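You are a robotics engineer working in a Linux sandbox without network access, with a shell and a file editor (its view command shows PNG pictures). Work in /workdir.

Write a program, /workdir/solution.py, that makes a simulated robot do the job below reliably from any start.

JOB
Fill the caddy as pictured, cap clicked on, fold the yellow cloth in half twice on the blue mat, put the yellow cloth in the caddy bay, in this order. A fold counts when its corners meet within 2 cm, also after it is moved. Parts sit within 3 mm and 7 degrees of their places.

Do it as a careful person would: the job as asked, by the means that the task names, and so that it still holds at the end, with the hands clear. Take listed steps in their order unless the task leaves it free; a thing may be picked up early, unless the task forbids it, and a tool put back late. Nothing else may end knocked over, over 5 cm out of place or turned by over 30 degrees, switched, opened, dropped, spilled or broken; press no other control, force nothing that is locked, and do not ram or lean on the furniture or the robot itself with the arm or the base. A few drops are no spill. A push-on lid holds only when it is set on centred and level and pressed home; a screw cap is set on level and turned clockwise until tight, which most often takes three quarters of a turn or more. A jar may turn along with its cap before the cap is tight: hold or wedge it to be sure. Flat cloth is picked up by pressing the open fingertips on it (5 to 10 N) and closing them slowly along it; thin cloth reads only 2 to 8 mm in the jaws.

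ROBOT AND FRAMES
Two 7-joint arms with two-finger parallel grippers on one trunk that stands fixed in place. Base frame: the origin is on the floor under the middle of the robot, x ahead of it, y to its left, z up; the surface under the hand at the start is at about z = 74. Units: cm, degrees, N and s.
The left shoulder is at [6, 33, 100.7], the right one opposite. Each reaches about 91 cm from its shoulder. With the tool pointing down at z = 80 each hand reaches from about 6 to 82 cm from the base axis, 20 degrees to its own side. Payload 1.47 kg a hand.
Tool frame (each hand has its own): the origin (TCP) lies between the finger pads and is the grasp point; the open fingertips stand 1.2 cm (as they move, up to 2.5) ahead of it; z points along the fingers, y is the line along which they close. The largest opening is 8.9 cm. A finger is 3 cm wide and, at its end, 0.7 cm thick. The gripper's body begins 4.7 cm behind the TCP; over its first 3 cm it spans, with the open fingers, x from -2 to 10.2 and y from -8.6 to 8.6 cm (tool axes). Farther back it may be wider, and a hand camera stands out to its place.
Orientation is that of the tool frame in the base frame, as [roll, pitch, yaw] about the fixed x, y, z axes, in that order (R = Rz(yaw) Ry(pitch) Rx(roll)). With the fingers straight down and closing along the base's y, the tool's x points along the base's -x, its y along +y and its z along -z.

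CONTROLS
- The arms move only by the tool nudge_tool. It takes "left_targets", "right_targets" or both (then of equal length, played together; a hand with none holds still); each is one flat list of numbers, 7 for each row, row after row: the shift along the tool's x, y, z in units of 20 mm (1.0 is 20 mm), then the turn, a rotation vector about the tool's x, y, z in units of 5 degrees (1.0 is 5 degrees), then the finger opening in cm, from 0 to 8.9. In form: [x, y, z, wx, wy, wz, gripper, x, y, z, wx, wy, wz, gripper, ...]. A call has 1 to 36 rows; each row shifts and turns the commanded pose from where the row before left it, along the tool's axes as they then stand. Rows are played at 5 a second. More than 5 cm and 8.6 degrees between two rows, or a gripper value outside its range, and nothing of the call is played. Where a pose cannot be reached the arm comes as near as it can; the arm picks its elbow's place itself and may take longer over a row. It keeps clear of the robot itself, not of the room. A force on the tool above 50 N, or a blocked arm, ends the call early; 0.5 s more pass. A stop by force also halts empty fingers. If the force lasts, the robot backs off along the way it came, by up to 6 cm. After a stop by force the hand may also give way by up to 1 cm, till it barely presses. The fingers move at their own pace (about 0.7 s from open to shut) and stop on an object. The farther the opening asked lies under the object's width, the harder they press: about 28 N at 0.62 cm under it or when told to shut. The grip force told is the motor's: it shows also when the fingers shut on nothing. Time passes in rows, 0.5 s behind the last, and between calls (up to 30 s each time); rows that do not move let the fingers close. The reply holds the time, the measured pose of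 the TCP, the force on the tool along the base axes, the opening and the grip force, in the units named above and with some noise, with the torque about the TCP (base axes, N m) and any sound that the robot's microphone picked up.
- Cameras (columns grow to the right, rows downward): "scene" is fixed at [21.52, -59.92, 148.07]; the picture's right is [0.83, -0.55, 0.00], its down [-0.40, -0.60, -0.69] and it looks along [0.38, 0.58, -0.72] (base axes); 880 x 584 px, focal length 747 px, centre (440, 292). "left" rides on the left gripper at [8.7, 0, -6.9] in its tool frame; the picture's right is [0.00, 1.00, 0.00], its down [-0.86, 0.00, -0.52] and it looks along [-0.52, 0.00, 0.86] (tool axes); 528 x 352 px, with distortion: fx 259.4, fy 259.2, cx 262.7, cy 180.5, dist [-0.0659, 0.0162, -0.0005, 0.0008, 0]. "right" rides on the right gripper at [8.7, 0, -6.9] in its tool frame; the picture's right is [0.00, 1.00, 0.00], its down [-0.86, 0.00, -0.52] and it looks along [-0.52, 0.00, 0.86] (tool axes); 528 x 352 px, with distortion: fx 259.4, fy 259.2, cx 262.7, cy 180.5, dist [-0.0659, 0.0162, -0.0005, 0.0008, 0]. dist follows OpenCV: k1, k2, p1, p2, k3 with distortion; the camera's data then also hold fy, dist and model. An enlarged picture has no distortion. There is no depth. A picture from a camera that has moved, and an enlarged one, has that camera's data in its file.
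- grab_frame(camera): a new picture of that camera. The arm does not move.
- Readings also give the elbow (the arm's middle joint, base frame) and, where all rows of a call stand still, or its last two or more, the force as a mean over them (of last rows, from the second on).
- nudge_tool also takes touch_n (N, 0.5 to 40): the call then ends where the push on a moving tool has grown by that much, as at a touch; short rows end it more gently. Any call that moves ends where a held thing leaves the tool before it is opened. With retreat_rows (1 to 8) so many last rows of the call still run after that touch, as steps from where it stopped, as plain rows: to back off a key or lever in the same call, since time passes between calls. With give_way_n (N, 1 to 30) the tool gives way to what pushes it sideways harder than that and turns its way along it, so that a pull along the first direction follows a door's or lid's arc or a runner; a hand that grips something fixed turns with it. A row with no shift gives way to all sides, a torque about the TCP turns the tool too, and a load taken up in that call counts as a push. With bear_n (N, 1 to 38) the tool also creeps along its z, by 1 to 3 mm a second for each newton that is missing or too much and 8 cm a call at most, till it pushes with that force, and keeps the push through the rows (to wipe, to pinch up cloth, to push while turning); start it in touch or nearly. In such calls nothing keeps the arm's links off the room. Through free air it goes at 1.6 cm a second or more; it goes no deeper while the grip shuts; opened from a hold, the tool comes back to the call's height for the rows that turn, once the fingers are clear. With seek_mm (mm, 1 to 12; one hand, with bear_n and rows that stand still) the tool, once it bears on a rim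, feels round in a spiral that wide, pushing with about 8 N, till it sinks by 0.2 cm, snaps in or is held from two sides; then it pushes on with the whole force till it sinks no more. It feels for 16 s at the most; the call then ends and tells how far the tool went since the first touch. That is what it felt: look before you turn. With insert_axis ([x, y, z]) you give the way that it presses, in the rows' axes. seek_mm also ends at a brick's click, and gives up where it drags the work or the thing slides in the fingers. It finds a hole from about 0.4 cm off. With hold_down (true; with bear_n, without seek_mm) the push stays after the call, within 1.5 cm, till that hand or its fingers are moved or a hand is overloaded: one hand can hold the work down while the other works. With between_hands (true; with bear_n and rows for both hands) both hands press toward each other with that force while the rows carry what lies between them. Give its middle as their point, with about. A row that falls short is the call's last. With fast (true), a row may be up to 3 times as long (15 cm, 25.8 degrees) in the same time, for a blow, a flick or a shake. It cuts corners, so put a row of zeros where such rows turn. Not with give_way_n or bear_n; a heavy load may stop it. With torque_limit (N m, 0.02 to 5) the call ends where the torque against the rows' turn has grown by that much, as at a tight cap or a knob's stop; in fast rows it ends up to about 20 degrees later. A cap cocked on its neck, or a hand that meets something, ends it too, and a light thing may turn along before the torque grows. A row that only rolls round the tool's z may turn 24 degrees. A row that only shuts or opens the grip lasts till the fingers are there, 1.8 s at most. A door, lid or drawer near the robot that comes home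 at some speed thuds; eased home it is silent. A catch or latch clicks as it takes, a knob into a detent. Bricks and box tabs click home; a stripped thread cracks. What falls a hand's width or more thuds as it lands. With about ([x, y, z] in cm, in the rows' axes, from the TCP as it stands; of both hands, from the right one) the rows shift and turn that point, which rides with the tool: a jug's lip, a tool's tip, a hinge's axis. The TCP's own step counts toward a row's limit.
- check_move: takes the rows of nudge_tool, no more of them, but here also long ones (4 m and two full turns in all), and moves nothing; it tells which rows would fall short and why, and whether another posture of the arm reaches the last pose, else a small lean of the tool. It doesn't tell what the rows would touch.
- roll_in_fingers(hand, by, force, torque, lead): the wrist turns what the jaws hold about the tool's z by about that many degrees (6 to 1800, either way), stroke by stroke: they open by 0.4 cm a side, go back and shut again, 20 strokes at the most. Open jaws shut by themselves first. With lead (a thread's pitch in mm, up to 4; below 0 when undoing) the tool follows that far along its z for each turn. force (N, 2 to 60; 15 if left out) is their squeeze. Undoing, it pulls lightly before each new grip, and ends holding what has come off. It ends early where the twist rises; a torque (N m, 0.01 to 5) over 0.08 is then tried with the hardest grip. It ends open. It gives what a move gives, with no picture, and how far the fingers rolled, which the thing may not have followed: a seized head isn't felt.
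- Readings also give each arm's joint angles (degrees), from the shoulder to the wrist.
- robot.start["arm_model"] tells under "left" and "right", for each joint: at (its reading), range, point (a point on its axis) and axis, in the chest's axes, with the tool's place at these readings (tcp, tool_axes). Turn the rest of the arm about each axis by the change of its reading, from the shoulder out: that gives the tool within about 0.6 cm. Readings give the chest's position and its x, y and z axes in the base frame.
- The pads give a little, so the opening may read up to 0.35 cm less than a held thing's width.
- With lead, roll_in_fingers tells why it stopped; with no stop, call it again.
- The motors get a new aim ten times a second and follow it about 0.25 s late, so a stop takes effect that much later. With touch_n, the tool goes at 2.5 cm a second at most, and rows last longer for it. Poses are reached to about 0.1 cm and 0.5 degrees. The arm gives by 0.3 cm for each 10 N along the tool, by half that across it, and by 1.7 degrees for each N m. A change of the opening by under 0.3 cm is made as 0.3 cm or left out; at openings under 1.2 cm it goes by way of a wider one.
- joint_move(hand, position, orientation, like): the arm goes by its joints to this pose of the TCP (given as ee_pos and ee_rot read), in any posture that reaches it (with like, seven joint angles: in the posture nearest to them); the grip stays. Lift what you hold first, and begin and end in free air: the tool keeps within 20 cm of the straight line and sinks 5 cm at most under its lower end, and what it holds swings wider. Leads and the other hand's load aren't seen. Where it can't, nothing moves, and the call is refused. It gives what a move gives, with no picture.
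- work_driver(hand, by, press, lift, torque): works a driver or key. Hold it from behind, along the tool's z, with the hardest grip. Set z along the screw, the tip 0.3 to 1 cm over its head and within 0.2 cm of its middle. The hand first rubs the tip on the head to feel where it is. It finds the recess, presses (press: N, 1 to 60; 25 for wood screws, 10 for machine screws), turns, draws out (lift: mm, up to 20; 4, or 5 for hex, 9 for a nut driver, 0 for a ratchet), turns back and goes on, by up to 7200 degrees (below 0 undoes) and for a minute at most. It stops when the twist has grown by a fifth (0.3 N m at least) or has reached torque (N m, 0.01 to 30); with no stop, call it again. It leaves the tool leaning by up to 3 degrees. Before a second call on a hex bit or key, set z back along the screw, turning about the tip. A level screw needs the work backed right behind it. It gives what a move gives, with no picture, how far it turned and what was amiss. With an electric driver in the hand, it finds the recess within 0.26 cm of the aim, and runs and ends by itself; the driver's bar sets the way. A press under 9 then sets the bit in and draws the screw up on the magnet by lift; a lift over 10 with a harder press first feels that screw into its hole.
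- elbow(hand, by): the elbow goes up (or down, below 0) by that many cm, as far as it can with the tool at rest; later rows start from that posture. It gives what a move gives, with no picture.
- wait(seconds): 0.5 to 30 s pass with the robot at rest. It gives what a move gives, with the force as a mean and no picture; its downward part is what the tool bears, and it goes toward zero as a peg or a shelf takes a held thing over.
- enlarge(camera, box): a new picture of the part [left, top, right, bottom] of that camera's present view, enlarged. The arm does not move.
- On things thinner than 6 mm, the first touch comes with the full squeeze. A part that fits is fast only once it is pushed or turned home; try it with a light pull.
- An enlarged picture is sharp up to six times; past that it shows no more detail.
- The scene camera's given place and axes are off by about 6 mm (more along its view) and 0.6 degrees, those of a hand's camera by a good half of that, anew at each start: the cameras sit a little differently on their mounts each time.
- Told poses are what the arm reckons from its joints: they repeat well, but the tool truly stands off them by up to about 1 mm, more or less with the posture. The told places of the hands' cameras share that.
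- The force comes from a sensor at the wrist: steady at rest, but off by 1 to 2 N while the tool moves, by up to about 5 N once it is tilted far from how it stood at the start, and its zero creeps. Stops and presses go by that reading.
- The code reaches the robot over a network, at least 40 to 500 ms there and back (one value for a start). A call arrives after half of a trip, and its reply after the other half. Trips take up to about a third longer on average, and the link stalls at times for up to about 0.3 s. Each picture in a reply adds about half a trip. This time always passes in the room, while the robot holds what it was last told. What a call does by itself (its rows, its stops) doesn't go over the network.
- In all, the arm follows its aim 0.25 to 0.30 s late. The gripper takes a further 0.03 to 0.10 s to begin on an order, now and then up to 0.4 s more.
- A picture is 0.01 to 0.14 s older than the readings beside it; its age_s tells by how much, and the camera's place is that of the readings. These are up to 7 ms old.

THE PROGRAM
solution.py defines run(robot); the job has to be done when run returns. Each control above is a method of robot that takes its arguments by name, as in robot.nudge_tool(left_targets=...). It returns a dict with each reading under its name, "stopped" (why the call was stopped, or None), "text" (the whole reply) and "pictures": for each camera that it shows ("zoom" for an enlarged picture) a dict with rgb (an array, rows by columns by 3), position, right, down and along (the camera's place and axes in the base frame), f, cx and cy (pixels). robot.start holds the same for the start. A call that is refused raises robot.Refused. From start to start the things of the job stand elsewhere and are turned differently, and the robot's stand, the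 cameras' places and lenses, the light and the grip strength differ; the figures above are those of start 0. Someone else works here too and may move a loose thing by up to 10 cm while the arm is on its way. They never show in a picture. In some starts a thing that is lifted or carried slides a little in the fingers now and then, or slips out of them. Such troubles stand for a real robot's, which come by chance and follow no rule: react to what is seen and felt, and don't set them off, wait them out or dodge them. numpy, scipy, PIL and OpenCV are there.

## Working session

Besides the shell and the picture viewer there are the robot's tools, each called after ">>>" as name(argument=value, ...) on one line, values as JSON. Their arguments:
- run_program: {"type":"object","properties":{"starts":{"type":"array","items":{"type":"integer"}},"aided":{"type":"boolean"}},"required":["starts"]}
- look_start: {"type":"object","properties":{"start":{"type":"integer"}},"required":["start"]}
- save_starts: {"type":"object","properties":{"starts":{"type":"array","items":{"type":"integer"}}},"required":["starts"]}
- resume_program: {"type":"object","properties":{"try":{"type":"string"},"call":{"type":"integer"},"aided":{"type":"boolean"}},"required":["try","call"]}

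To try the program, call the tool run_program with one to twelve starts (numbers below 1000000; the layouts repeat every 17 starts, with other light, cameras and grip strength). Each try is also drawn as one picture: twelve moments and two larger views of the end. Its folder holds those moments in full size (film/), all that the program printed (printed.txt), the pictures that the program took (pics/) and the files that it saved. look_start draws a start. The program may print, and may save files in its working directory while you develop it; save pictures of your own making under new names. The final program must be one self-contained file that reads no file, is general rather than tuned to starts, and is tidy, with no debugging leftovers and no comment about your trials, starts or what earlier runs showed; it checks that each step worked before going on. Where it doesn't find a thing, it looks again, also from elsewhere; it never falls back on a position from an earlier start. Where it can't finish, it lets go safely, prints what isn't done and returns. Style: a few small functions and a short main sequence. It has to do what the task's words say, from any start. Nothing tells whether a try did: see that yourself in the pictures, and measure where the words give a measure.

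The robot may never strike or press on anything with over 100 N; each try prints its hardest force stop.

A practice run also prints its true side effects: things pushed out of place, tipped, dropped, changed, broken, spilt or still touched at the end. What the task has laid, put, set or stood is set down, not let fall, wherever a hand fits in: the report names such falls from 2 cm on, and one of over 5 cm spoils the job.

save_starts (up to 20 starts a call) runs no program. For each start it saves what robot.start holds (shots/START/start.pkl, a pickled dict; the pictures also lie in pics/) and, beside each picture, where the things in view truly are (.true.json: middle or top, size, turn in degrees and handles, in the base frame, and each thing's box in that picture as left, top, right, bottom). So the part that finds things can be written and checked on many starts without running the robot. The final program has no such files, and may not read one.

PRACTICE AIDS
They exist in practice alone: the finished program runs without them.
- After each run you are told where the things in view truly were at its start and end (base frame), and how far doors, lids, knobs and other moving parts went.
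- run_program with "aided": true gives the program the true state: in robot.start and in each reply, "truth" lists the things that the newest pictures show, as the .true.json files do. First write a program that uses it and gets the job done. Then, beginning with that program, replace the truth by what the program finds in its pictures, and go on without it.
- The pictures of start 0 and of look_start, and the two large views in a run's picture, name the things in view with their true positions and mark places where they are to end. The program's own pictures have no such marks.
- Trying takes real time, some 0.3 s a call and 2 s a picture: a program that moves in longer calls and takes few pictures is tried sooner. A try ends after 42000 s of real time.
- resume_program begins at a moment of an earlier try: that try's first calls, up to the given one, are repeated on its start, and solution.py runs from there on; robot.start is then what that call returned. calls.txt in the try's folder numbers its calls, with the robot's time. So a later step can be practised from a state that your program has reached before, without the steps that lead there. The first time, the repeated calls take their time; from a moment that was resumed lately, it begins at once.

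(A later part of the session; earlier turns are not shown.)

```bash
cd /workdir; cat src/d_cloth.py
```

```text
# ---------------------------------------------------------------- handling cloth

SIDE, LAYER = 29.5, 0.13
OVERHANG, BITE = 1.9, 0.5
Pinch = namedtuple("Pinch", "spot yaw lean")


def see_cloth(bench, z=MAT_TOP + 0.1, distance=46):
    """The cloth's outline, from a picture that has all of it; looks elsewhere if it isn't where it was left."""
    arms = bench.arms
    for elsewhere in ((0, 18), (0, -8), (-5, -25), (5, 28), (8, -30), (-8, 0), (0, 18)):
        hand = "left" if bench.cloth[1] > work_place(bench)[1] + 21 else "right"
        arms.park_all_but(hand)
        cloth = Cloth(arms.look_at(hand, bench.cloth, distance), bench.cloth, z)
        print("  SEE", cloth.middle, "area %.0f w %.2f d %.2f full %.3f turn %.1f" % (cloth.area, cloth.width, cloth.depth, cloth.fullness, cloth.turn), own(arms), arms.reply["time"], time.strftime("%H:%M"), "#%d" % NPIC[0])
        whole = length(cloth.middle - bench.cloth) < max(0.46 * distance - max(cloth.depth, cloth.width) / 2, 3)
        bench.cloth = cloth.middle if cloth.area > 20 else bench.mat + elsewhere
        if cloth.area > 80 and whole:
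            return cloth
    raise Stuck("the cloth was not found")


def work_place(bench):
    """The near right corner of the square in which the cloth is spread: in reach, and clear of the caddy."""
    near = max(bench.mat[0] - 19, 32)
    x, y, z = bench.obstacles().T
    beside = (x < near + 30) & (z > TABLE + 1) & (y < bench.mat[1]) & (x < bench.mat[0] + 18)
    room = np.where(x > near + 21, 2.5, np.where(z > TABLE + 5, 6.5, 3))
    return np.array([near, np.max(y + room, where=beside, initial=max(bench.mat[1] - 17.5, -8))])


def pinch_at(hand, spot, yaw):
    """A pinch that is in reach; it leans only along its ridge, so that both fingertips bear alike."""
    outward = angle(spot - SHOULDER[hand][:2])
    return Pinch(spot, outward + wrap(yaw - outward), lean_to_reach(hand, at(spot, MAT_TOP + 5), heading(yaw)))


def is_free(bench, hand, pinch):
    """Whether the pinch lies on the table, suits the arm and leaves the hand room."""
    axes = tool_axes(pinch.yaw, pinch.lean)
    return (pinch.spot[0] > bench.edge + 2.3 and abs(pinch.yaw - angle(pinch.spot - SHOULDER[hand][:2])) < 160
            and length(pinch.lean) < 36 and clearance(bench.obstacles(), at(pinch.spot, MAT_TOP) - 2.4 * axes[:, 2], axes, 4) > 0)


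def ways_down(pinches, opening=4, height=LAYER):
    """The waypoints that set the open fingertips on the cloth; leaning ones bear with a corner."""
    ways = {}
    for hand, (spot, yaw, lean) in pinches.items():
        axes = tool_axes(yaw, lean)
        middle = spot + unit(lean) * min(length(lean) / 8, 1)
        point = at(middle, MAT_TOP + height + 0.1 + 1.5 * abs(axes[2, 0])) - axes[:, 2] * fingertip(opening - 1)
        ways[hand] = [dict(p=point + 9 * UP, yaw=yaw, lean=lean, grip=opening), dict(p=point + 0.9 * UP), dict(p=point)]
    return ways


def press_on_cloth(arms, pinches, force=7, **fingers):
    arms.park_all_but(*pinches)
    arms.move(ways_down(pinches, **fingers))
    arms.move({hand: [{}] * 4 for hand in pinches}, bear_n=force)


def has_cloth(arms, hand):
    return arms.grip[hand] == 0 and arms.width(hand) > 1.4 * LAYER


def check_hold(arms, hands):
    if not all(has_cloth(arms, hand) for hand in hands):
        raise Upset("the cloth is not in the fingers")


def pinch_up(arms, pinches, height):
    """Pinches a ridge of cloth with each hand and lifts it."""
    press_on_cloth(arms, pinches)
    arms.move({hand: [dict(grip=0)] for hand in pinches})
    arms.move({hand: [dict(z=arms.position(hand)[2] + 1.5), {}] for hand in pinches}, step=1)
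    print("  pinched", W(arms, pinches), own(arms))
    check_hold(arms, pinches)
    arms.move({hand: [arms.above(hand, arms.position(hand)[2] + height)] for hand in pinches}, step=2.5)


def release(arms, hands, shift):
    arms.move({hand: [dict(grip=2), dict(p=arms.position(hand) + at(shift, 1), grip=4), arms.above(hand, TABLE + 10)]
               for hand in hands}, step=3)


def carry_between(arms, middle, span, stops, yaws=(90, 90), **options):
    """Takes both hands, span apart, through stops: how far ahead of the middle, how high and how turned."""
    ways = {}
    for hand, side, yaw in zip(HANDS, (0.5, -0.5), yaws):
        ways[hand] = []
        for x, z, turn in stops:
            point = placed([x, side * span, TABLE + z], np.r_[middle, turn])
            lean = lean_to_reach(hand, point, None if turn else AHEAD)
            ways[hand].append(dict(p=point - at(lean, 0) * 0.045, yaw=yaw + turn, lean=lean))
    arms.move(ways, **options)
    check_hold(arms, HANDS)


def lay_out(bench, hand):
    """Lifts the cloth that hangs from this hand clear of everything and draws it out on the mat."""
    arms, corner = bench.arms, work_place(bench)
    first, last = ((20, 28), (4, 3.5)) if hand == "left" else ((4, 16), (22, 6))
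    points = at(corner + first, TABLE + 37), at(corner + last, TABLE + 4)
    arms.go(hand, arms.above(hand, TABLE + 40), *[dict(p=point, yaw=25, lean=lean_to_reach(hand, point)) for point in points], step=3.5)
    release(arms, [hand], (0, 0))
    bench.cloth = corner + (12, 14)


def let_cloth_go(bench):
    """After a mishap: opens and clears the hands; one that holds the cloth aloft lays it out first."""
    arms = bench.arms
    keeper = next((hand for hand in HANDS if has_cloth(arms, hand) and arms.position(hand)[2] > TABLE + 8), None)
    for hand in HANDS:
        if hand != keeper:
            arms.go(hand, dict(z=arms.position(hand)[2] + 0.5), dict(grip=max(arms.grip[hand], 4)), {})
    arms.park_all_but(keeper)
    if keeper:
        lay_out(bench, keeper)


# ---------------------------------------------------------------- spreading the cloth

def drag_corner(bench, pinch):
    """Slides a corner of the heap over the mat, which draws an edge out of the heap."""
    print("DRAG", pinch, work_place(bench))
    press_on_cloth(bench.arms, {"left": pinch})
    bench.arms.go("left", dict(xy=work_place(bench) + (4, 3.5), yaw=25, lean=UPRIGHT), step=2.5, bear_n=6)
    bench.arms.rise("left")
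    bench.cloth = work_place(bench) + (11, SIDE / 2)


def draw_out(bench, cloth, chance):
    """Picks the cloth up by a corner that stands well out, or else by its middle, and lays it out."""
    grips = [(length(cloth.ring[index] - cloth.middle) / 10 - abs(cloth.angles[index] - 90) / 40, *cloth.grip_at(index, way))
             for index in cloth.corners if cloth.angles[index] < 160 for way in (1, -1)]
    grips += [(-9, cloth.middle, along) for along in (AHEAD, LEFT)]
    plans = []
    for (score, spot, along), hand, way in product(grips, HANDS, (1, -1)):
        pinch = pinch_at(hand, spot, angle(along * way))
        awkward = length(pinch.lean) / 25 + abs(pinch.yaw - 25) / 300 + max(abs(spot[1] - SHOULDER[hand][1]) - 40, 0) / 10
        plans.append((score - awkward + chance(), hand, pinch))
    for _, hand, pinch in sorted(plans, key=lambda plan: -plan[0]):
        if is_free(bench, hand, pinch):
            print("DRAW", hand, pinch)
            pinch_up(bench.arms, {hand: pinch}, 3)
            return lay_out(bench, hand)
    raise Stuck("the cloth lies out of reach")


def corner_pinch(hand, cloth, corner, way):
    """A pinch along the edge that leaves this corner or, if that is out of reach, along its other edge; and the yaw to carry it in."""
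    spot, along = cloth.grip_at(corner, way)
    pinch = pinch_at(hand, spot, angle(-along if hand == "left" else along))
    spot, along = cloth.grip_at(corner, -way)
    other = pinch_at(hand, spot, pinch.yaw - 90 + (angle(along) - pinch.yaw) % 180 - 90)
    return (other, 0) if length(pinch.lean) > max(length(other.lean), 12) else (pinch, 90)


def doubt_about_edge(cloth, first, second, facing):
    """How unlikely it is that these two corners, anticlockwise, have one whole edge of the cloth between them."""
    chord = cloth.ring[second] - cloth.ring[first]
    span, path = length(chord), (second - first) % len(cloth.ring) * cloth.STEP
    if not 16 < span < 32 or path > len(cloth.ring) * cloth.STEP / 2 + 3 or cloth.angles[[first, second]].max() > 140:
        return np.inf
    odd = np.maximum(abs(cloth.angles[[first, second]] - 95) - 10, 0).sum() / 60
    return odd + max((29 - span) / 23, 3.5 * (span - 30.3), 0) + (path - span) / 7 + 1.5 * across(unit(chord)) @ heading(facing)


def plan_spread(bench, cloth, facing, chance):
    """Pinches for both hands at the ends of an edge, best of one that faces this way, and the yaws to carry them in; or None."""
    plans = []
    for first, second in product(cloth.corners, repeat=2):
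        doubt = doubt_about_edge(cloth, first, second, facing)
        if doubt < 4:
            right, left = sorted(((first, 1), (second, -1)), key=lambda end: cloth.ring[end[0]] @ (0.6, 1))
            pinches, yaws = zip(corner_pinch("left", cloth, *left), corner_pinch("right", cloth, *right))
            plans.append((doubt + sum(length(pinch.lean) for pinch in pinches) / 25 + chance(), pinches, yaws))
    for _, pinches, yaws in sorted(plans, key=lambda plan: plan[0]):
        chord, by_hand = pinches[0].spot - pinches[1].spot, dict(zip(HANDS, pinches))
        askew = max(abs(wrap(pinch.yaw + 90 - yaw - angle(chord))) for pinch, yaw in zip(pinches, yaws))
        if length(chord) > 14.5 and askew < 75 and all(is_free(bench, *one) for one in by_hand.items()) and bench.arms.can(ways_down(by_hand)):
            print("SPREAD", facing, "doubt %.2f" % _, pinches, yaws, length(chord))
            return by_hand, yaws


def spread(bench, pinches, yaws, reach):
    """Lifts the cloth by one edge, pulls that taut and lays it out so far away from the robot."""
    arms, middle = bench.arms, work_place(bench) + (0, SIDE / 2)
    pinch_up(arms, pinches, 5)
    bench.cloth = middle + (11, 0)
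    carry_between(arms, middle, min(length(pinches["left"].spot - pinches["right"].spot), 25), [(3, 31, 0)], yaws, step=3.5)
    carry_between(arms, middle, SIDE, [(3, 31, 0)], yaws, step=0.4, touch_n=1.5)
    span = arms.position("left")[1] - arms.position("right")[1] - 0.8
    print("  taut", span, own(arms))
    carry_between(arms, middle, min(span, SIDE - 2), [(-3, 28.5, 0), (20, 13, 0), (reach, 3.8, 0)], yaws, step=2.5)
    release(arms, HANDS, AHEAD)


def is_flat(cloth):
    """Whether the cloth lies spread with its near corners out; its far edge may be turned over."""
    corners = [seen_from(np.r_[cloth.middle, cloth.turn], cloth.ring[cloth.corner(cloth.turn + way * 135)])
               - np.array([-cloth.depth, way * cloth.width]) / 2 for way in (1, -1)]
    return cloth.is_rectangle((28.6, 30.4), (24.6, 30.6), 0.955) and length(corners).max() < 1.6


def flatten(bench, dice):
    """Spreads the cloth on the mat, going by what each look shows, and tells its outline when it lies flat."""
    facing, heaped = None, 0
    for turn in range(14):
        def chance():
            return dice.normal() * (0.1 * turn + 0.05)

        cloth = see_cloth(bench)
        if is_flat(cloth):
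            return cloth
        ROUNDS[0] += 1
        if ROUNDS[0] > PARAM.get("rounds", 99): raise Stuck("too many rounds")
        heaped = heaped + 1 if cloth.area < 480 else 0
        spot, along = cloth.grip_at(cloth.corner(-135), 1)
        corner = pinch_at("left", spot - 0.6 * along, angle(along))
        try:
            if cloth.area < 240 and cloth.fullness < 0.8 and spot[1] > work_place(bench)[1] + 13 and is_free(bench, "left", corner):
                drag_corner(bench, corner)
                facing, heaped = -60, 0
                continue
            facing = facing or (90 if cloth.width < min(cloth.depth - 2, 25) else 180)
            layered = heaped > 2 or heaped and cloth.fullness > 0.9
            bench.arms.park_all_but("right")
            plan = None if layered else plan_spread(bench, cloth, facing, chance)
            if plan:
                spread(bench, *plan, 24.5 if cloth.area > 600 else 26.5)
                facing = None
            else:
                draw_out(bench, cloth, chance)
                facing, heaped = -60, 0
        except Upset as upset:
            print("UPSET", upset, W(bench.arms), own(bench.arms))
            let_cloth_go(bench)
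    raise Stuck("the cloth could not be spread")


# ---------------------------------------------------------------- folding the cloth and laying it in the bay

def fold_once(bench, cloth):
    """Pinches up the middles of both side edges, so that the halves hang together, and lays them down to the left."""
    arms, pinches = bench.arms, {}
    for hand, way in zip(HANDS, (-1, 1)):
        corner = cloth.corner(cloth.turn - way * 135)
        forward = unit(cloth.walk(corner, way * SIDE / 2) - cloth.walk(corner, way * 1))
        spot = cloth.ring[corner] + forward * (SIDE / 2 - 0.45) + way * across(forward) * 1.5
        pinches[hand] = pinch_at(hand, spot, angle(across(forward)))
    print("FOLD1", pinches)
    arms.park("right")
    pinch_up(arms, pinches, 12.5)
    span = length(arms.position("left") - arms.position("right")) + 0.6
    middle = np.array([bench.edge + 1.8 + SIDE / 2, max(work_place(bench)[1], 0) + SIDE / 2 + 1])
    bench.cloth = middle - (0, SIDE / 4)
    carry_between(arms, middle, span, [(3, 19, turn) for turn in range(0, -91, -15)], step=2.5)
    carry_between(arms, middle, span, [(17.5, 17.5, -90), (17.5, 17, -90)], step=2)
    print("  hangs", own(arms))
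    carry_between(arms, middle, span, [(16.5, 16.2, -90), (13, 15, -90)], step=1.5)
    carry_between(arms, middle, span, [(9, 12.5, -90), (4, 8, -90), (0, 3.4, -90)], step=2)
    release(arms, HANDS, 0.8 * LEFT)
    strip = see_cloth(bench)
    if not strip.is_rectangle((14, 15.3), (29.2, 30.8), 0.94):
        raise Upset("the first fold is not even")
    return strip


def slide(bench, middle, turn, goal, spin, layers):
    """Presses on the folded cloth, which lies so turned, slides its middle to the goal and spins it there."""
    arms, back = bench.arms, unit(SHOULDER["left"][:2] - middle)
    spot = next((spot for spot in middle + np.outer([0, 1, 2], back) if reaches("left", at(spot, MAT_TOP + 5), UPRIGHT)), middle + 3 * back)
    press_on_cloth(arms, {"left": pinch_at("left", spot, turn + 90)}, 4, opening=6.5, height=layers * LAYER)
    offset = arms.state("left")[:2] - middle
    print("SLIDE", middle, turn, goal, spin, arms.state("left")[:6])
    stops = [dict(xy=placed(offset, np.r_[goal, part]), yaw=90 + turn + part) for part in (0, spin / 2, spin)]
    arms.go("left", *stops, {}, step=1, bear_n=4)
    arms.rise("left")
    bench.cloth = goal


def bring_to_edge(bench, cloth, layers, depth):
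    """Slides the folded cloth till it lies square with its near end just over the table's edge; tells its pose."""
    aim = bench.edge - OVERHANG + SIDE / layers
    for _ in range(6):
        middle = cloth.middle + heading(cloth.turn) * (cloth.depth - depth) / 2
        if abs(middle[0] - aim) < 0.35 and abs(cloth.turn) < 3:
            return np.r_[middle, cloth.turn]
        slide(bench, middle, cloth.turn, np.array([aim + 0.25 * np.sign(aim - middle[0]), middle[1]]), -cloth.turn, layers)
        cloth = see_cloth(bench, MAT_TOP + layers * 0.1, 28 + 28 / layers)
        if not cloth.is_rectangle((13.8, 16.4), (depth - 2.2, depth + 0.8), 0.87):
            break
    raise Upset("the cloth does not lie square at the table's edge")


def by_fingertip(point, yaw, lean, opening=0):
    """The waypoint that brings the lower fingertip to this point."""
    axes = tool_axes(yaw, lean)
    upward = axes[:, 1] * np.sign(axes[2, 1])
    return dict(p=point + upward * opening / 2 - axes[:, 2] * fingertip(opening), yaw=yaw, lean=lean, grip=opening)


def hang_at(hand, point, yaw, inward, tilt=0):
    """The waypoint for the shut fingertips at this point; they lean at least so far inward, and more to be in reach."""
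    axis = inward if inward @ unit(point[:2] - SHOULDER[hand][:2]) > 0.5 else None
    rough = by_fingertip(point, yaw, lean_to_reach(hand, point + 2.4 * UP, axis, inward * tilt))
    return by_fingertip(point, yaw, lean_to_reach(hand, rough["p"] + (1, 0, 0), axis, inward * tilt))


def under_edge(edge, y, tilt):
    """Waypoints that bring one finger down in front of the table and up under the cloth that hangs over its edge."""
    opening, under = 3.1 / np.sin(np.radians(tilt)), min(1.2 * np.tan(np.radians(tilt)) - 1.6, -0.55)
    stops = [(-3, 7, opening), (-3, -2.1, opening), (under, -2.1, opening), (under, -0.7, opening)]
    stops += [(-0.4, 0.6, gap) for gap in np.linspace(opening, 1.8, 5)]
    return [by_fingertip(np.array([edge + x, y, TABLE + z]), 90, AHEAD * tilt, gap) for x, z, gap in stops]


def grip_at_edge(bench, hand, y, layers):
    """Grips the cloth where it hangs over the table's edge, the hand as flat as the robot's body allows; False if it is amiss."""
    arms = bench.arms
    arms.park_all_but(hand)
    arms.rise(hand)
    arms.go(hand, by_fingertip(np.array([bench.edge + 3, y, CARRY - 2]), 90, AHEAD * 10, 6))
    tilt = next((tilt for tilt in range(45, 24, -5) if arms.can({hand: under_edge(bench.edge - 1.2, y, tilt)})), 22)
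    way = under_edge(bench.edge, y, tilt)
    print("EDGE", hand, y, tilt, own(arms))
    arms.go(hand, *way[:2], step=3)
    if PARAM.get("zoom"): arms.robot.grab_frame(camera=hand)
    arms.go(hand, *way[2:], {}, step=0.8)
    print("  under", arms.force(hand), own(arms))
    arms.go(hand, dict(grip=0))
    print("  gripped", W(arms, [hand]), own(arms))
    if 1.4 * LAYER < arms.width(hand) < (layers + 1.8) * LAYER:
        arms.go(hand, dict(p=arms.position(hand) + (2, 0, 3)), step=1.5)
        print("  freed", W(arms, [hand]), own(arms))
        return True
    arms.go(hand, *way[::-1], step=1.5)
    return False


def take_over_edge(bench, cloth, layers, hand, aside):
    """Takes all layers of the folded cloth by its near end, so far right of its middle; tells the pose it lay in."""
    depth = cloth.depth
    for _ in range(3):
        pose = bring_to_edge(bench, cloth, layers, depth)
        if grip_at_edge(bench, hand, placed([-SIDE / layers, -aside], pose)[1], layers):
            return pose
        cloth = see_cloth(bench, MAT_TOP + layers * 0.1, 28 + 28 / layers)
    raise Upset("the cloth could not be taken at the table's edge")


def slip_out(arms, hand, outward):
    """Opens the hand and draws its outer finger out from under the cloth's edge."""
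    point = arms.position(hand)
    arms.go(hand, *[dict(p=point + at(outward * PARAM.get("slip", 0.5), 0.25) * gap, grip=gap) for gap in (1.3, 1.8, 2.3)], {}, step=0.6)
    arms.go(hand, arms.above(hand, TABLE + 12), step=2.5)


def fold_again(bench, strip, slack):
    """Takes the strip by its near end and lays that on its far end."""
    arms, hand, aside = bench.arms, "left" if bench.edge > 37 else "right", PARAM.get("off", 2)
    pose = take_over_edge(bench, strip, 2, hand, aside)
    end = pose[0] - bench.edge + BITE - PARAM.get("short", 0.9)
    stops = [(4.5 - end, 4, 20, 0), (0, 5, 0, 1), (7, 5, -5, 2), (end - 2, 3.3, -10, 2), (end, PARAM.get("zend", 1.9), -20, 2)]
    way = [hang_at(hand, placed([x, -aside, TABLE + z], pose), 90 + turns * pose[2], AHEAD, tilt) for x, z, tilt, turns in stops]
    bench.cloth = placed([SIDE / 4, 0], pose)
    arms.go(hand, *way, step=1.5)
    print("  placed", W(arms, [hand]), arms.state(hand)[:6], own(arms))
    check_hold(arms, [hand])
    slip_out(arms, hand, AHEAD)
    packet = see_cloth(bench, MAT_TOP + 0.4, 34)
    print("PACKET pose", pose, "strip", strip.depth, strip.width, "extent", seen_from(pose, packet.ring).min(0), seen_from(pose, packet.ring).max(0), own(arms))
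    if PARAM.get("zoom"): arms.robot.enlarge(camera="right" if bench.cloth[1] < work_place(bench)[1] + 21 else "left", box=[174, 60, 354, 200])
    if not packet.is_rectangle((14, 15.5 + slack), (14, PARAM.get("deep", 15.6) + slack), 0.92 - slack / 20):
        raise Upset("the second fold is not even")
    return packet


def turn_open_side(bench, packet):
    """Turns the twice folded cloth on the mat so that its open side faces the robot."""
    slide(bench, packet.middle, packet.turn, np.array([bench.edge + 11, packet.middle[1] + 1.5]), -90 - packet.turn, 4)
    return see_cloth(bench, MAT_TOP + 0.4, 34)


def way_into_bay(bench, aside):
    """Waypoints for the right hand, which holds the hanging packet: over the bay, down in it and back across; and the way inward."""
    bay, hanging = on_caddy([0, BAY, FLOOR], bench.caddy), SIDE / 2 - OVERHANG + BITE
    outward = angle(bay - SHOULDER["right"])
    facing = outward + min(wrap(bench.caddy[2] + np.array([0, 90, 180]) - outward), key=abs)
    yaw = min((facing - 90, facing + 90), key=lambda yaw: abs(yaw - outward - 20) + 60 * np.cos(np.radians(yaw - bench.caddy[2] - 90)))
    inward, end = heading(facing), SIDE / 4 - hanging + PARAM.get("bayend", 1.9)
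    stops = [(6.5, hanging + 14, 0), (6.5, hanging + 3, 0), (7.5, hanging + 0.5, 0), (end + 2.5, 0.6 * hanging, 12), (end, 1.6, 24)]
    return [hang_at("right", bay + at(inward * x - heading(yaw) * (aside - 0.7), z), yaw, inward, tilt) for x, z, tilt in stops], inward


def lay_in_bay(bench, packet, slack):
    """Takes the twice folded cloth by its open near side, close to its corners, and draws it down into the bay."""
    arms, aside = bench.arms, PARAM.get("setback", 3)
    bench.follow(arms.look_at("right", bench.caddy[:2], 38))
    y = take_over_edge(bench, packet, 4, "right", aside)[1] - aside
    arms.go("right", *[hang_at("right", np.array([bench.edge + x, y, TABLE + z]), 90, AHEAD, tilt)
                       for x, z, tilt in ((4, 7, 25), (6, 12, 10), (7, 28, 0))], step=2)
    arms.go("right", way_into_bay(bench, aside)[0][0], step=3)
    bench.cloth = on_caddy([0, BAY, FLOOR], bench.caddy)[:2]
    print("  over", W(arms, ["right"]), arms.state("right")[:6], own(arms), bench.caddy)
    check_hold(arms, ["right"])
    seen = bench.follow(arms.look("right"))
    print("  caddy", seen, bench.caddy, truth(arms, "white caddy"))
    way, inward = way_into_bay(bench, aside)
    arms.go("right", *way[:2], {}, {}, step=3)
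    arms.go("right", *way[2:], step=1.5)
    print("  laid", W(arms, ["right"]), arms.state("right")[:6], own(arms))
    slip_out(arms, "right", -inward)
    packet = see_cloth(bench, FLOOR + 0.4, 34)
    bench.follow(arms.look("right"))
    off = seen_from(bench.caddy, packet.middle) - (0, BAY)
    print("BAY off", off, "inward", (packet.middle - on_caddy([0, BAY, FLOOR], bench.caddy)[:2]) @ np.array([inward, across(inward)]).T, own(arms))
    if not PARAM.get("keep") and (abs(off).max() > 3 + slack or not packet.is_rectangle(*[(13.5 - slack, 16.2 + slack)] * 2, 0.88 - slack / 20)):
        raise Upset("the cloth does not lie folded in the bay")


def fold_and_stow(bench):
    """Folds the cloth twice and lays it in the bay; where a step turns out amiss, spreads it and begins again."""
    dice = np.random.default_rng(0)
    for attempt in range(PARAM.get("attempts", 6)):
        try:
            strip = fold_once(bench, flatten(bench, dice))
            packet = fold_again(bench, strip, 0.15 * attempt)
            return lay_in_bay(bench, turn_open_side(bench, packet), 0.15 * attempt)
        except Upset as upset:
            print("UPSET", upset, W(bench.arms), own(bench.arms))
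            let_cloth_go(bench)
    raise Stuck("the cloth does not lie folded in the bay")
```

```bash
cd /workdir; cat src/c_fill.py
```

```text
# ---------------------------------------------------------------- filling the caddy

Grasp = namedtuple("Grasp", "score point yaw lean opening")


class Bench:
    """What is known of the things on the table."""

    VIEWS = ((-3, -24, 0), (6, -30, 25), (-7, -28, -50), (-5, -12, 60), (8, -12, 0), (-6, -42, 20), (-4, 5, 0))

    def __init__(self, arms):
        self.arms, self.loose, self.seated = arms, {}, []
        shots = [Shot(arms.robot.start["pictures"][hand], np.zeros(6)) for hand in HANDS]
        for hand in HANDS:
            arms.unwind(hand, PARK[hand], 0)
        self.mat = self._find_mat(shots)
        self.cloth = self.mat + (0, 25)
        self._find_caddy()
        self.edge = find_edge(arms.look_at("right", self.mat - (13, 12), 32), self.mat)

    def _find_mat(self, shots):
        for xy in ((58, 15), (45, 15), (68, 10)):
            if find_mat(shots) is None:
                shots.append(self.arms.look_at("left", np.array(xy)))
        self.arms.park("left")
        if find_mat(shots) is None:
            raise Stuck("the mat was not found")
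        return find_mat(shots)

    def _view(self, x, y, yaw):
        return self.arms.look_at("right", np.array([self.mat[0] + x, y]), yaw=yaw)

    def _find_caddy(self):
        """Finds the caddy, the parts around it and, from three sides of it, how the right camera truly sits and sees white."""
        for views in (self.VIEWS[:3], self.VIEWS[3:], self.VIEWS):
            wide = [self._view(*view) for view in views]
            rough = match_caddy(wide, (self.mat[0], -20), 28, np.arange(-180, 180, 3.0))
            middle = on_caddy([0, 4, RIM_TOP], rough)[:2]
            near = [self.arms.look_at("right", middle, 32, yaw) for yaw in (-70, 15, 100)]
            rough = match_caddy(near, rough, 12, rough[2] + np.arange(-30, 31, 2.0))
            values, share = fit_caddy(wide + near, rough, np.zeros(6))
            print("CAL", values, share)
            if share > 0.55:
                self.arms.mount["right"], self.caddy = values[5:], values[:5]
                white = np.median([shot.colour(on_caddy(grid((0, BAY), 6, 1, FLOOR), self.caddy)) for shot in near], (0, 1, 2))
                for shot in wide + near:
                    shot.cast = self.arms.cast["right"] = white / white.mean()
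                for part in (*SOCKETED, CAP):
                    self.note(part, [match_part([shot], part, self.places(self.caddy, 42), UP) for shot in wide + near])
                return
        raise Stuck("the caddy was not found")

    def note(self, part, sightings):
        """Keeps the best of these sightings of the part; False if none is good enough."""
        best = best_of(sightings)
        print("  note", part.name, np.array([s.score for s in sightings]), best.foot, best.axis, truth(self.arms, part.name))
        if best.score > LIKELY:
            self.loose[part.name] = best
        return best.score > LIKELY

    def follow(self, shot):
        """Keeps up with the caddy, which someone may have moved; False if the picture doesn't show it."""
        caddy = follow_caddy(shot, self.caddy)
        self.caddy = self.caddy if caddy is None else caddy
        return caddy is not None

    def places(self, near, half, step=0.3):
        """Places around this one where a loose part may be: not at the leaflet, the phones or a filled socket."""
        feet = grid(near, half, step, TABLE).reshape(-1, 3)
        x, y = (feet[:, :2] - self.mat).T
        feet[(abs(x) < MAT_HALF[0]) & (abs(y) < MAT_HALF[1]), 2] = MAT_TOP
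        feet[(abs(seen_from(self.caddy, feet)) < RIM).all(1), 2] = FLOOR
        free = (x > -21.5) & ((x < 19) | (y < -23)) & ((x < RACK[0]) | (y > RACK[1]))
        for part in self.seated:
            free &= length(feet - socket_of(part, self.caddy)) > part.radius + 1
        return feet[free]

    def survey(self, wanted, first):
        """Looks over the table from one place after another till the wanted part is surely seen."""
        sightings = []
        for view in np.roll(self.VIEWS, -first, 0):
            shot = self._view(*view)
            self.follow(shot)
            places = self.places(self.caddy, 42)
            found = {part.name: match_part([shot], part, places, UP) for part in (*SOCKETED, CAP) if part not in self.seated}
            self.loose.update({name: sighting for name, sighting in found.items() if sighting.score > SURE})
            sightings.append(found[wanted.name])
            if sightings[-1].score <= SURE:
                sightings.append(find_lying([shot], wanted, places))
            if best_of(sightings).score > SURE:
                break
        if not self.note(wanted, sightings):
            raise Stuck(f"the {wanted.name} was not found")

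    def obstacles(self, *but):
        """Points on what stands about, carried on downward, since the hand comes from above."""
        tops = list(on_caddy(CADDY_POINTS[CADDY_POINTS[:, 2] == RIM_TOP], self.caddy))
        for part in (*SOCKETED, CAP):
            if part not in but and (part in self.seated or part.name in self.loose):
                _, foot, axis = (0, seat_of(part, self.caddy), UP) if part in self.seated else self.loose[part.name]
                tops += [foot + axis * height + at(n * part.radius, (axis[2] == 0) * part.radius)
                         for n in heading(np.arange(0, 360, 30)) for height in (1, part.height / 2, part.height)]
        tops += [at(self.mat + (20 + 0.35 * z, y), TABLE + z) for y in range(-24, 25, 2) for z in range(2, 27, 2)]
        tops += [at(self.mat + RACK + step * way, TABLE + 6) for step in range(20) for way in (AHEAD, -LEFT)]
        tops = np.concatenate([np.array(tops) - UP * drop for drop in (0, 1.5, 3, 4.5, 6)])
        return tops[tops[:, 2] > TABLE]

    def free_spots(self, part, points):
        """Places to set the part down, each with a small score for room and nearness; the cap can't be seen on the blue mat."""
        spots = self.places(self.mat + (8, -26), 21, 3.5)
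        return [(min(length(points - spot).min(), 10) / 20 - length(spot - SHOULDER["right"]) / 200, spot)
                for spot in spots if spot[2] <= (TABLE if part is CAP else MAT_TOP) and length(points - spot).min() > 4]


def seat_of(part, caddy):
    """Where the part's foot belongs."""
    return socket_of(part, caddy) + UP * (8.3 if part is CAP else 0)


def clearance(points, position, axes, opening):
    """The least distance from the hand to the points; below 0, how deep one of them lies in it."""
    local = (points - position) @ axes
    local[:, 1] = abs(local[:, 1])
    pad, tip = opening / 2, fingertip(opening)
    boxes = np.array([[(-1.5, pad - 0.3, tip - 1.5), (1.5, pad + 0.8, tip)],
                      [(-1.5, pad - 0.3, tip - 3.8), (1.5, pad + 1.5, tip - 1.5)],
                      [(-1.9, -9, -4.7), (1.9, pad + 3.6, tip - 3.8)],
                      [(-2.2, -9, -9), (10.5, max(pad + 4.2, 6.5), -4.7)],
                      [(-7, -9, -30), (11, 7, -9)]])
    gaps = np.maximum(boxes[:, :1] - local, local - boxes[:, 1:])
    return (length(np.maximum(gaps, 0)) + np.minimum(gaps.max(-1), 0)).min()


def tilted(yaw, tilt):
    return tool_axes(yaw, heading(yaw) * tilt)


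def rate_grasp(points, point, yaw, tilt, opening):
    """The right hand's grasp with a score: above 0 if it is in reach and has room, the higher the easier it is."""
    outward = angle(point - SHOULDER["right"])
    turn, lean, axes = wrap(yaw - outward), heading(yaw) * tilt, tilted(yaw, tilt)
    wrist = point - WRIST_BACK * axes[:, 2] - SHOULDER["right"]
    usable = abs(turn) < 155 and length(wrist[:2]) > 20 and reaches("right", at(point, CARRY), lean)
    room = min(clearance(points, point, axes, opening), 1.2) if usable else -9
    awkward = abs(turn - 30) / 600 + abs(tilt) / 120
    return Grasp(room - abs(room) * awkward, point, outward + turn, lean, opening)


def roomiest_grasp(points, point, tilt, opening):
    return best_of(rate_grasp(points, point, yaw, tilt, opening) for yaw in range(0, 360, 10))


def plan_grasps(bench, part):
    """How to hold the standing part where it is and in its seat; tilt and height are the same for both."""
    foot, seat = bench.loose[part.name].foot, seat_of(part, bench.caddy)
    around, beside = bench.obstacles(part), bench.obstacles(part, SPRAY if part is CAP else part)
    for room in (WIDE, SNUG):
        plans = [(roomiest_grasp(around, foot + UP * hold, tilt, 2 * part.radius + room),
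                  roomiest_grasp(beside, seat + UP * hold, tilt, 2 * part.radius + SNUG), hold)
                 for hold in part.holds for tilt in range(0, 46, 5)]
        pick, place, hold = max(plans, key=lambda plan: min(plan[0].score, plan[1].score) - plan[2] / 30)
        print("PLAN", part.name, pick, place, hold)
        if pick.score > (0 if room == WIDE else -0.4) and place.score > -0.7:
            return pick, place, hold
    raise Stuck(f"there is no room for the hand at the {part.name}")


def look_down(arms, xy, yaw, z=TABLE + 15):
    """A slanting picture of what is under the right hand's fingers."""
    lean = lean_to_reach("right", at(xy, z))
    arms.go("right", dict(p=at(xy - lean * 0.12, z), yaw=yaw, lean=lean, grip=OPEN))
    return arms.look("right")


def locate(bench, part):
    """Looks at the loose part closely from two sides; False if it isn't there."""
    _, foot, axis = bench.loose[part.name]
    middle = foot + axis * part.height / 2
    outward = angle(middle - SHOULDER["right"])
    shots = [look_down(bench.arms, middle[:2], outward + turn) for turn in (-45, 45)]
    found = bench.note(part, [match_part(shots, part, bench.places(middle, 2.4), UP), find_lying(shots, part, bench.places(middle, 7))])
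    if found and part is CAP:
        tell_cap_ends(bench, shots[1])
    return found


def tell_cap_ends(bench, shot):
    """Looks at the cap's upper or far end: if that is dark, it is the open one, the cap's foot."""
    score, foot, axis = bench.loose[CAP.name]
    middle, half = foot + axis * CAP.height / 2, CAP.height / 2
    if axis[2] == 0:
        axis = axis * np.sign(axis @ (middle - SHOULDER["right"]))
        shot = look_down(bench.arms, middle[:2], angle(axis))
    facing = part_frames(shot, middle[None], axis[None])[0, 0]
    end, side = shot.colour(middle + np.array([axis * half + UP * 0.3, facing * CAP.radius])).sum(1)
    print("ENDS", end, side, axis)
    axis = -axis if end < 0.65 * side else axis
    bench.loose[CAP.name] = Sighting(score, middle - axis * half, axis)


def holds(arms, part):
    return abs(arms.width("right") - 2 * part.radius + 0.25) < 0.5


def over(grasp, z):
    return dict(p=at(grasp.point, z), yaw=grasp.yaw, lean=grasp.lean)


def let_go(arms, opening):
    arms.go("right", dict(z=arms.position("right")[2] + 0.05), dict(grip=opening), {}, arms.above("right", CARRY), step=3)


def take(arms, part, grasp):
    """Comes down on the part from above, grips it and lifts it."""
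    arms.go("right", dict(over(grasp, TABLE + 16), grip=grasp.opening), dict(z=max(grasp.point[2] + 3, TABLE + part.height + 3.5)))
    if not arms.go("right", dict(p=grasp.point), step=1.5, touch_n=4):
        raise Upset("the hand met something")
    arms.go("right", dict(p=grasp.point), dict(grip=2 * part.radius - 1))
    print("  held", arms.width("right"), arms.position("right") - grasp.point, arms.force("right"))
    if not holds(arms, part):
        raise Upset("the part is not in the fingers")
    arms.go("right", dict(z=CARRY), step=3)


def set_down(arms, grasp):
    """Brings the hand over the grasp's place, lowers the part till it bears and lets it go."""
    arms.go("right", dict(z=CARRY), over(grasp, CARRY), dict(z=grasp.point[2] + 2.5), step=3)
    arms.go("right", dict(z=grasp.point[2] - 0.6), step=0.6, touch_n=3)
    print("  set down", arms.position("right") - grasp.point, arms.width("right"))
    let_go(arms, grasp.opening)


def grasp_lying(points, part, foot, axis, tilts=range(0, 41, 10), ways=(1, -1)):
    """The best grasp across the lying part, with the fingertips close over what it lies on."""
    grasps = []
    for way, tilt, share in product(ways, tilts, (0.55, 0.75, 0.35) if part.height > 5 else (0.6,)):
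        axes = tilted(angle(axis * way), tilt)
        tip = foot + axis * max(part.height * share, 1.8) + UP * (0.25 + 1.5 * abs(axes[2, 0]) - part.radius)
        grasps.append(rate_grasp(points, tip - axes[:, 2] * fingertip(2 * part.radius), angle(axis * way), tilt, 2 * part.radius + 1))
    return best_of(grasps)


def plan_pick_up(points, part, foot, axis):
    """A grasp of the fallen part, and by how much the hand can then tilt it toward upright."""
    if axis[2] < 0:
        tip = foot + UP * (max(part.height / 2, 1.8) - part.height)
        return best_of(rate_grasp(points, tip + at(heading(yaw) * (part.radius - 1), 0) - tilted(yaw, 60)[:, 2] * fingertip(2 * part.radius),
                                  yaw, 60, 2 * part.radius + 1) for yaw in range(0, 360, 10)), -90
    raising = grasp_lying(points, part, foot, axis, [-30], [1])
    return (raising, 90) if raising.score > 0.1 else (grasp_lying(points, part, foot, axis), 0)


def turn_over(bench, part):
    """Sets a fallen part down a quarter turn nearer to upright or, if there is no room for that, where there is."""
    points, (_, foot, axis) = bench.obstacles(part), bench.loose[part.name]
    pick, turn = plan_pick_up(points, part, foot, axis)
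    if pick.score <= 0 and turn == 0:
        return roll_out(bench, part)
    tilt, plans = pick.lean @ heading(pick.yaw) + turn, [(0, None)]
    for (bonus, spot), yaw in product(bench.free_spots(part, points), range(0, 360, 20)):
        swing = tilted(yaw, tilt) @ tool_axes(pick.yaw, pick.lean).T
        new_foot = spot if turn > 0 else spot + UP * part.radius - swing @ axis * part.height / 2
        place = rate_grasp(points, new_foot + swing @ (pick.point - foot), yaw, tilt, pick.opening)
        score = min(pick.score, place.score)
        if score > 0 and turn <= 0:
            score = min(place.score, grasp_lying(points, part, new_foot, swing @ axis, [-30], [1]).score - 0.3)
        if score > 0:
            plans.append((1 + score + bonus, place))
    place = max(plans, key=lambda plan: plan[0])[1]
    print("STAND", part.name, turn, pick, place)
    if place is None:
        raise Stuck(f"the fallen {part.name} can't be stood up")
    take(bench.arms, part, pick)
    set_down(bench.arms, place)
    bench.arms.unwind("right", PARK["right"], 0)


def roll_out(bench, part):
    """Rolls a lying part that is too close to something toward its freer side, under the shut fingertips."""
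    arms, points, (_, foot, axis) = bench.arms, bench.obstacles(part), bench.loose[part.name]
    aside = max((np.cross(UP, axis * way) for way in (1, -1)), key=lambda side: grasp_lying(points, part, foot + 2 * side, axis).score)
    tip = foot + UP * part.radius + aside * max(1.7 - part.radius, 0)
    press = best_of(rate_grasp(points, tip + axis * part.height * share - tilted(yaw, tilt)[:, 2] * fingertip(0), yaw, tilt, 0)
                    for yaw, tilt, share in product(angle(aside) + np.array([0, 180]), (0, 10, 20), (0.5, 0.3, 0.7)))
    print("ROLL", part.name, aside, press)
    if press.score < -0.3:
        raise Stuck(f"the fallen {part.name} is out of reach")
    arms.go("right", dict(over(press, TABLE + 16), grip=0), dict(z=press.point[2] + 2))
    arms.go("right", dict(z=press.point[2] - 0.6), step=0.5, touch_n=2)
    arms.go("right", dict(p=arms.position("right") + aside * 1.6 * part.radius - UP * 0.1), step=0.5)
    arms.rise("right")


def lower_into_seat(bench, part, grasp, hold):
    """Brings the held part over its seat and down; True if it went in."""
    arms = bench.arms
    for back in (0, 10, 0, 16):
        seat = seat_of(part, bench.caddy)
        lookout = seat[:2] + unit(bench.caddy[:2] - seat[:2]) * back
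        arms.go("right", dict(z=CARRY), dict(over(grasp, CARRY), xy=lookout), step=3)
        seen = bench.follow(arms.look("right"))
        print("OVER", seen, bench.caddy, truth(arms, "white caddy"), truth(arms, part.name), arms.position("right"))
        if not holds(arms, part):
            raise Upset("the part is not in the fingers")
        if not seen or length(seat_of(part, bench.caddy) - seat) > 1:
            continue
        goal = seat_of(part, bench.caddy) + UP * hold
        arms.go("right", dict(xy=goal[:2]), dict(p=goal + UP * 3.6), step=3)
        arms.go("right", dict(p=goal - UP * 0.6), step=0.6, touch_n=6)
        print("  down", arms.position("right") - goal, arms.force("right"), arms.reply["stopped"] is not None)
        if arms.position("right")[2] > goal[2] + 0.6:
            arms.go("right", {}, {}, bear_n=8, seek_mm=4, insert_axis=[float(v) for v in -tool_axes(grasp.yaw, grasp.lean)[2]])
            print("  seek", arms.position("right") - goal, arms.reply["stopped"], arms.reply["time"])
        if arms.position("right")[2] < goal[2] + (0.6 if part is CAP else 1.2):
            return True
    return False


def push_till_click(arms, force):
    for _ in range(2):
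        if not arms.clicked and arms.force("right")[2] < 0.8 * force:
            arms.go("right", dict(z=arms.state("right")[2] - 0.05 * force), step=0.25, touch_n=force)
            print("  press", arms.position("right"), arms.force("right"), arms.clicked, truth(arms, "cap"))


def press_cap(bench):
    """Pushes the cap home with the shut fingertips on its top."""
    arms, top = bench.arms, seat_of(CAP, bench.caddy) + UP * CAP.height
    points = bench.obstacles(CAP, SPRAY)
    grasp = best_of(roomiest_grasp(points, top + UP * 2.4, tilt, 0) for tilt in range(0, 46, 5))
    axes = tool_axes(grasp.yaw, grasp.lean)
    point = top - axes[:, 2] * fingertip(0) + axes[:, 0] * 1.3 * (length(grasp.lean) > 0)
    arms.go("right", dict(over(grasp, CARRY + 1), xy=point[:2], grip=0.6), dict(z=point[2] + 2))
    arms.go("right", dict(z=point[2] - 0.5), step=0.6, touch_n=4)
    push_till_click(arms, 40)
    arms.rise("right")


def is_seated(bench, part):
    """Whether a slanting look from one side or another shows the part upright in its seat."""
    outward = angle(seat_of(part, bench.caddy) - SHOULDER["right"])
    for turn in (70, -70, 0, 140):
        shot = look_down(bench.arms, seat_of(part, bench.caddy)[:2] + heading(outward + turn) * 3, outward + turn, CARRY + 1)
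        bench.follow(shot)
        seat = seat_of(part, bench.caddy)
        score, foot, _ = match_part([shot], part, grid(seat, 1.2, 0.3, seat[2]), UP, hidden=0 if part is CAP else 2.2)
        print("SEATED", part.name, round(score, 2), foot - seat, seat, truth(bench.arms, part.name), bench.arms.reply["time"])
        if score > LIKELY - 0.1 and length(foot - seat) < 0.8:
            return True
    return False


def carry_to_seat(bench, part):
    """Takes the standing part to its seat, or, if it won't go in, back to where it stood."""
    arms = bench.arms
    pick, place, hold = plan_grasps(bench, part)
    try:
        take(arms, part, pick)
        if lower_into_seat(bench, part, place, hold):
            if part is CAP:
                push_till_click(arms, 28)
            return let_go(arms, place.opening)
    except Upset:
        if not holds(arms, part):
            raise
    set_down(arms, pick)


def recover(arms, part):
    """After an upset: lowers what the right hand still holds till it bears, lets go and straightens the arm."""
    if holds(arms, part):
        arms.go("right", dict(z=TABLE + 1), step=1.5, touch_n=3)
    let_go(arms, max(2 * part.radius + 1, arms.grip["right"]))
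    arms.unwind("right", PARK["right"], 0)


def put_in_caddy(bench, part):
    bench.arms.clicked = False
    for attempt in range(10):
        try:
            bench.survey(part, attempt)
            if not locate(bench, part):
                continue
            if bench.loose[part.name].axis[2] < 1:
                turn_over(bench, part)
                continue
            carry_to_seat(bench, part)
        except Upset as upset:
            print("UPSET", upset, bench.arms.position("right"), truth(bench.arms, part.name))
            recover(bench.arms, part)
        if is_seated(bench, part):
            return bench.seated.append(part)
    raise Stuck(f"the {part.name} is not in its place")


def fill_caddy(bench):
    for part in (*SOCKETED, CAP):
        put_in_caddy(bench, part)
    for _ in range(2):
        if not bench.arms.clicked:
            press_cap(bench)
    if not bench.arms.clicked:
        raise Stuck("the cap did not click on")
```

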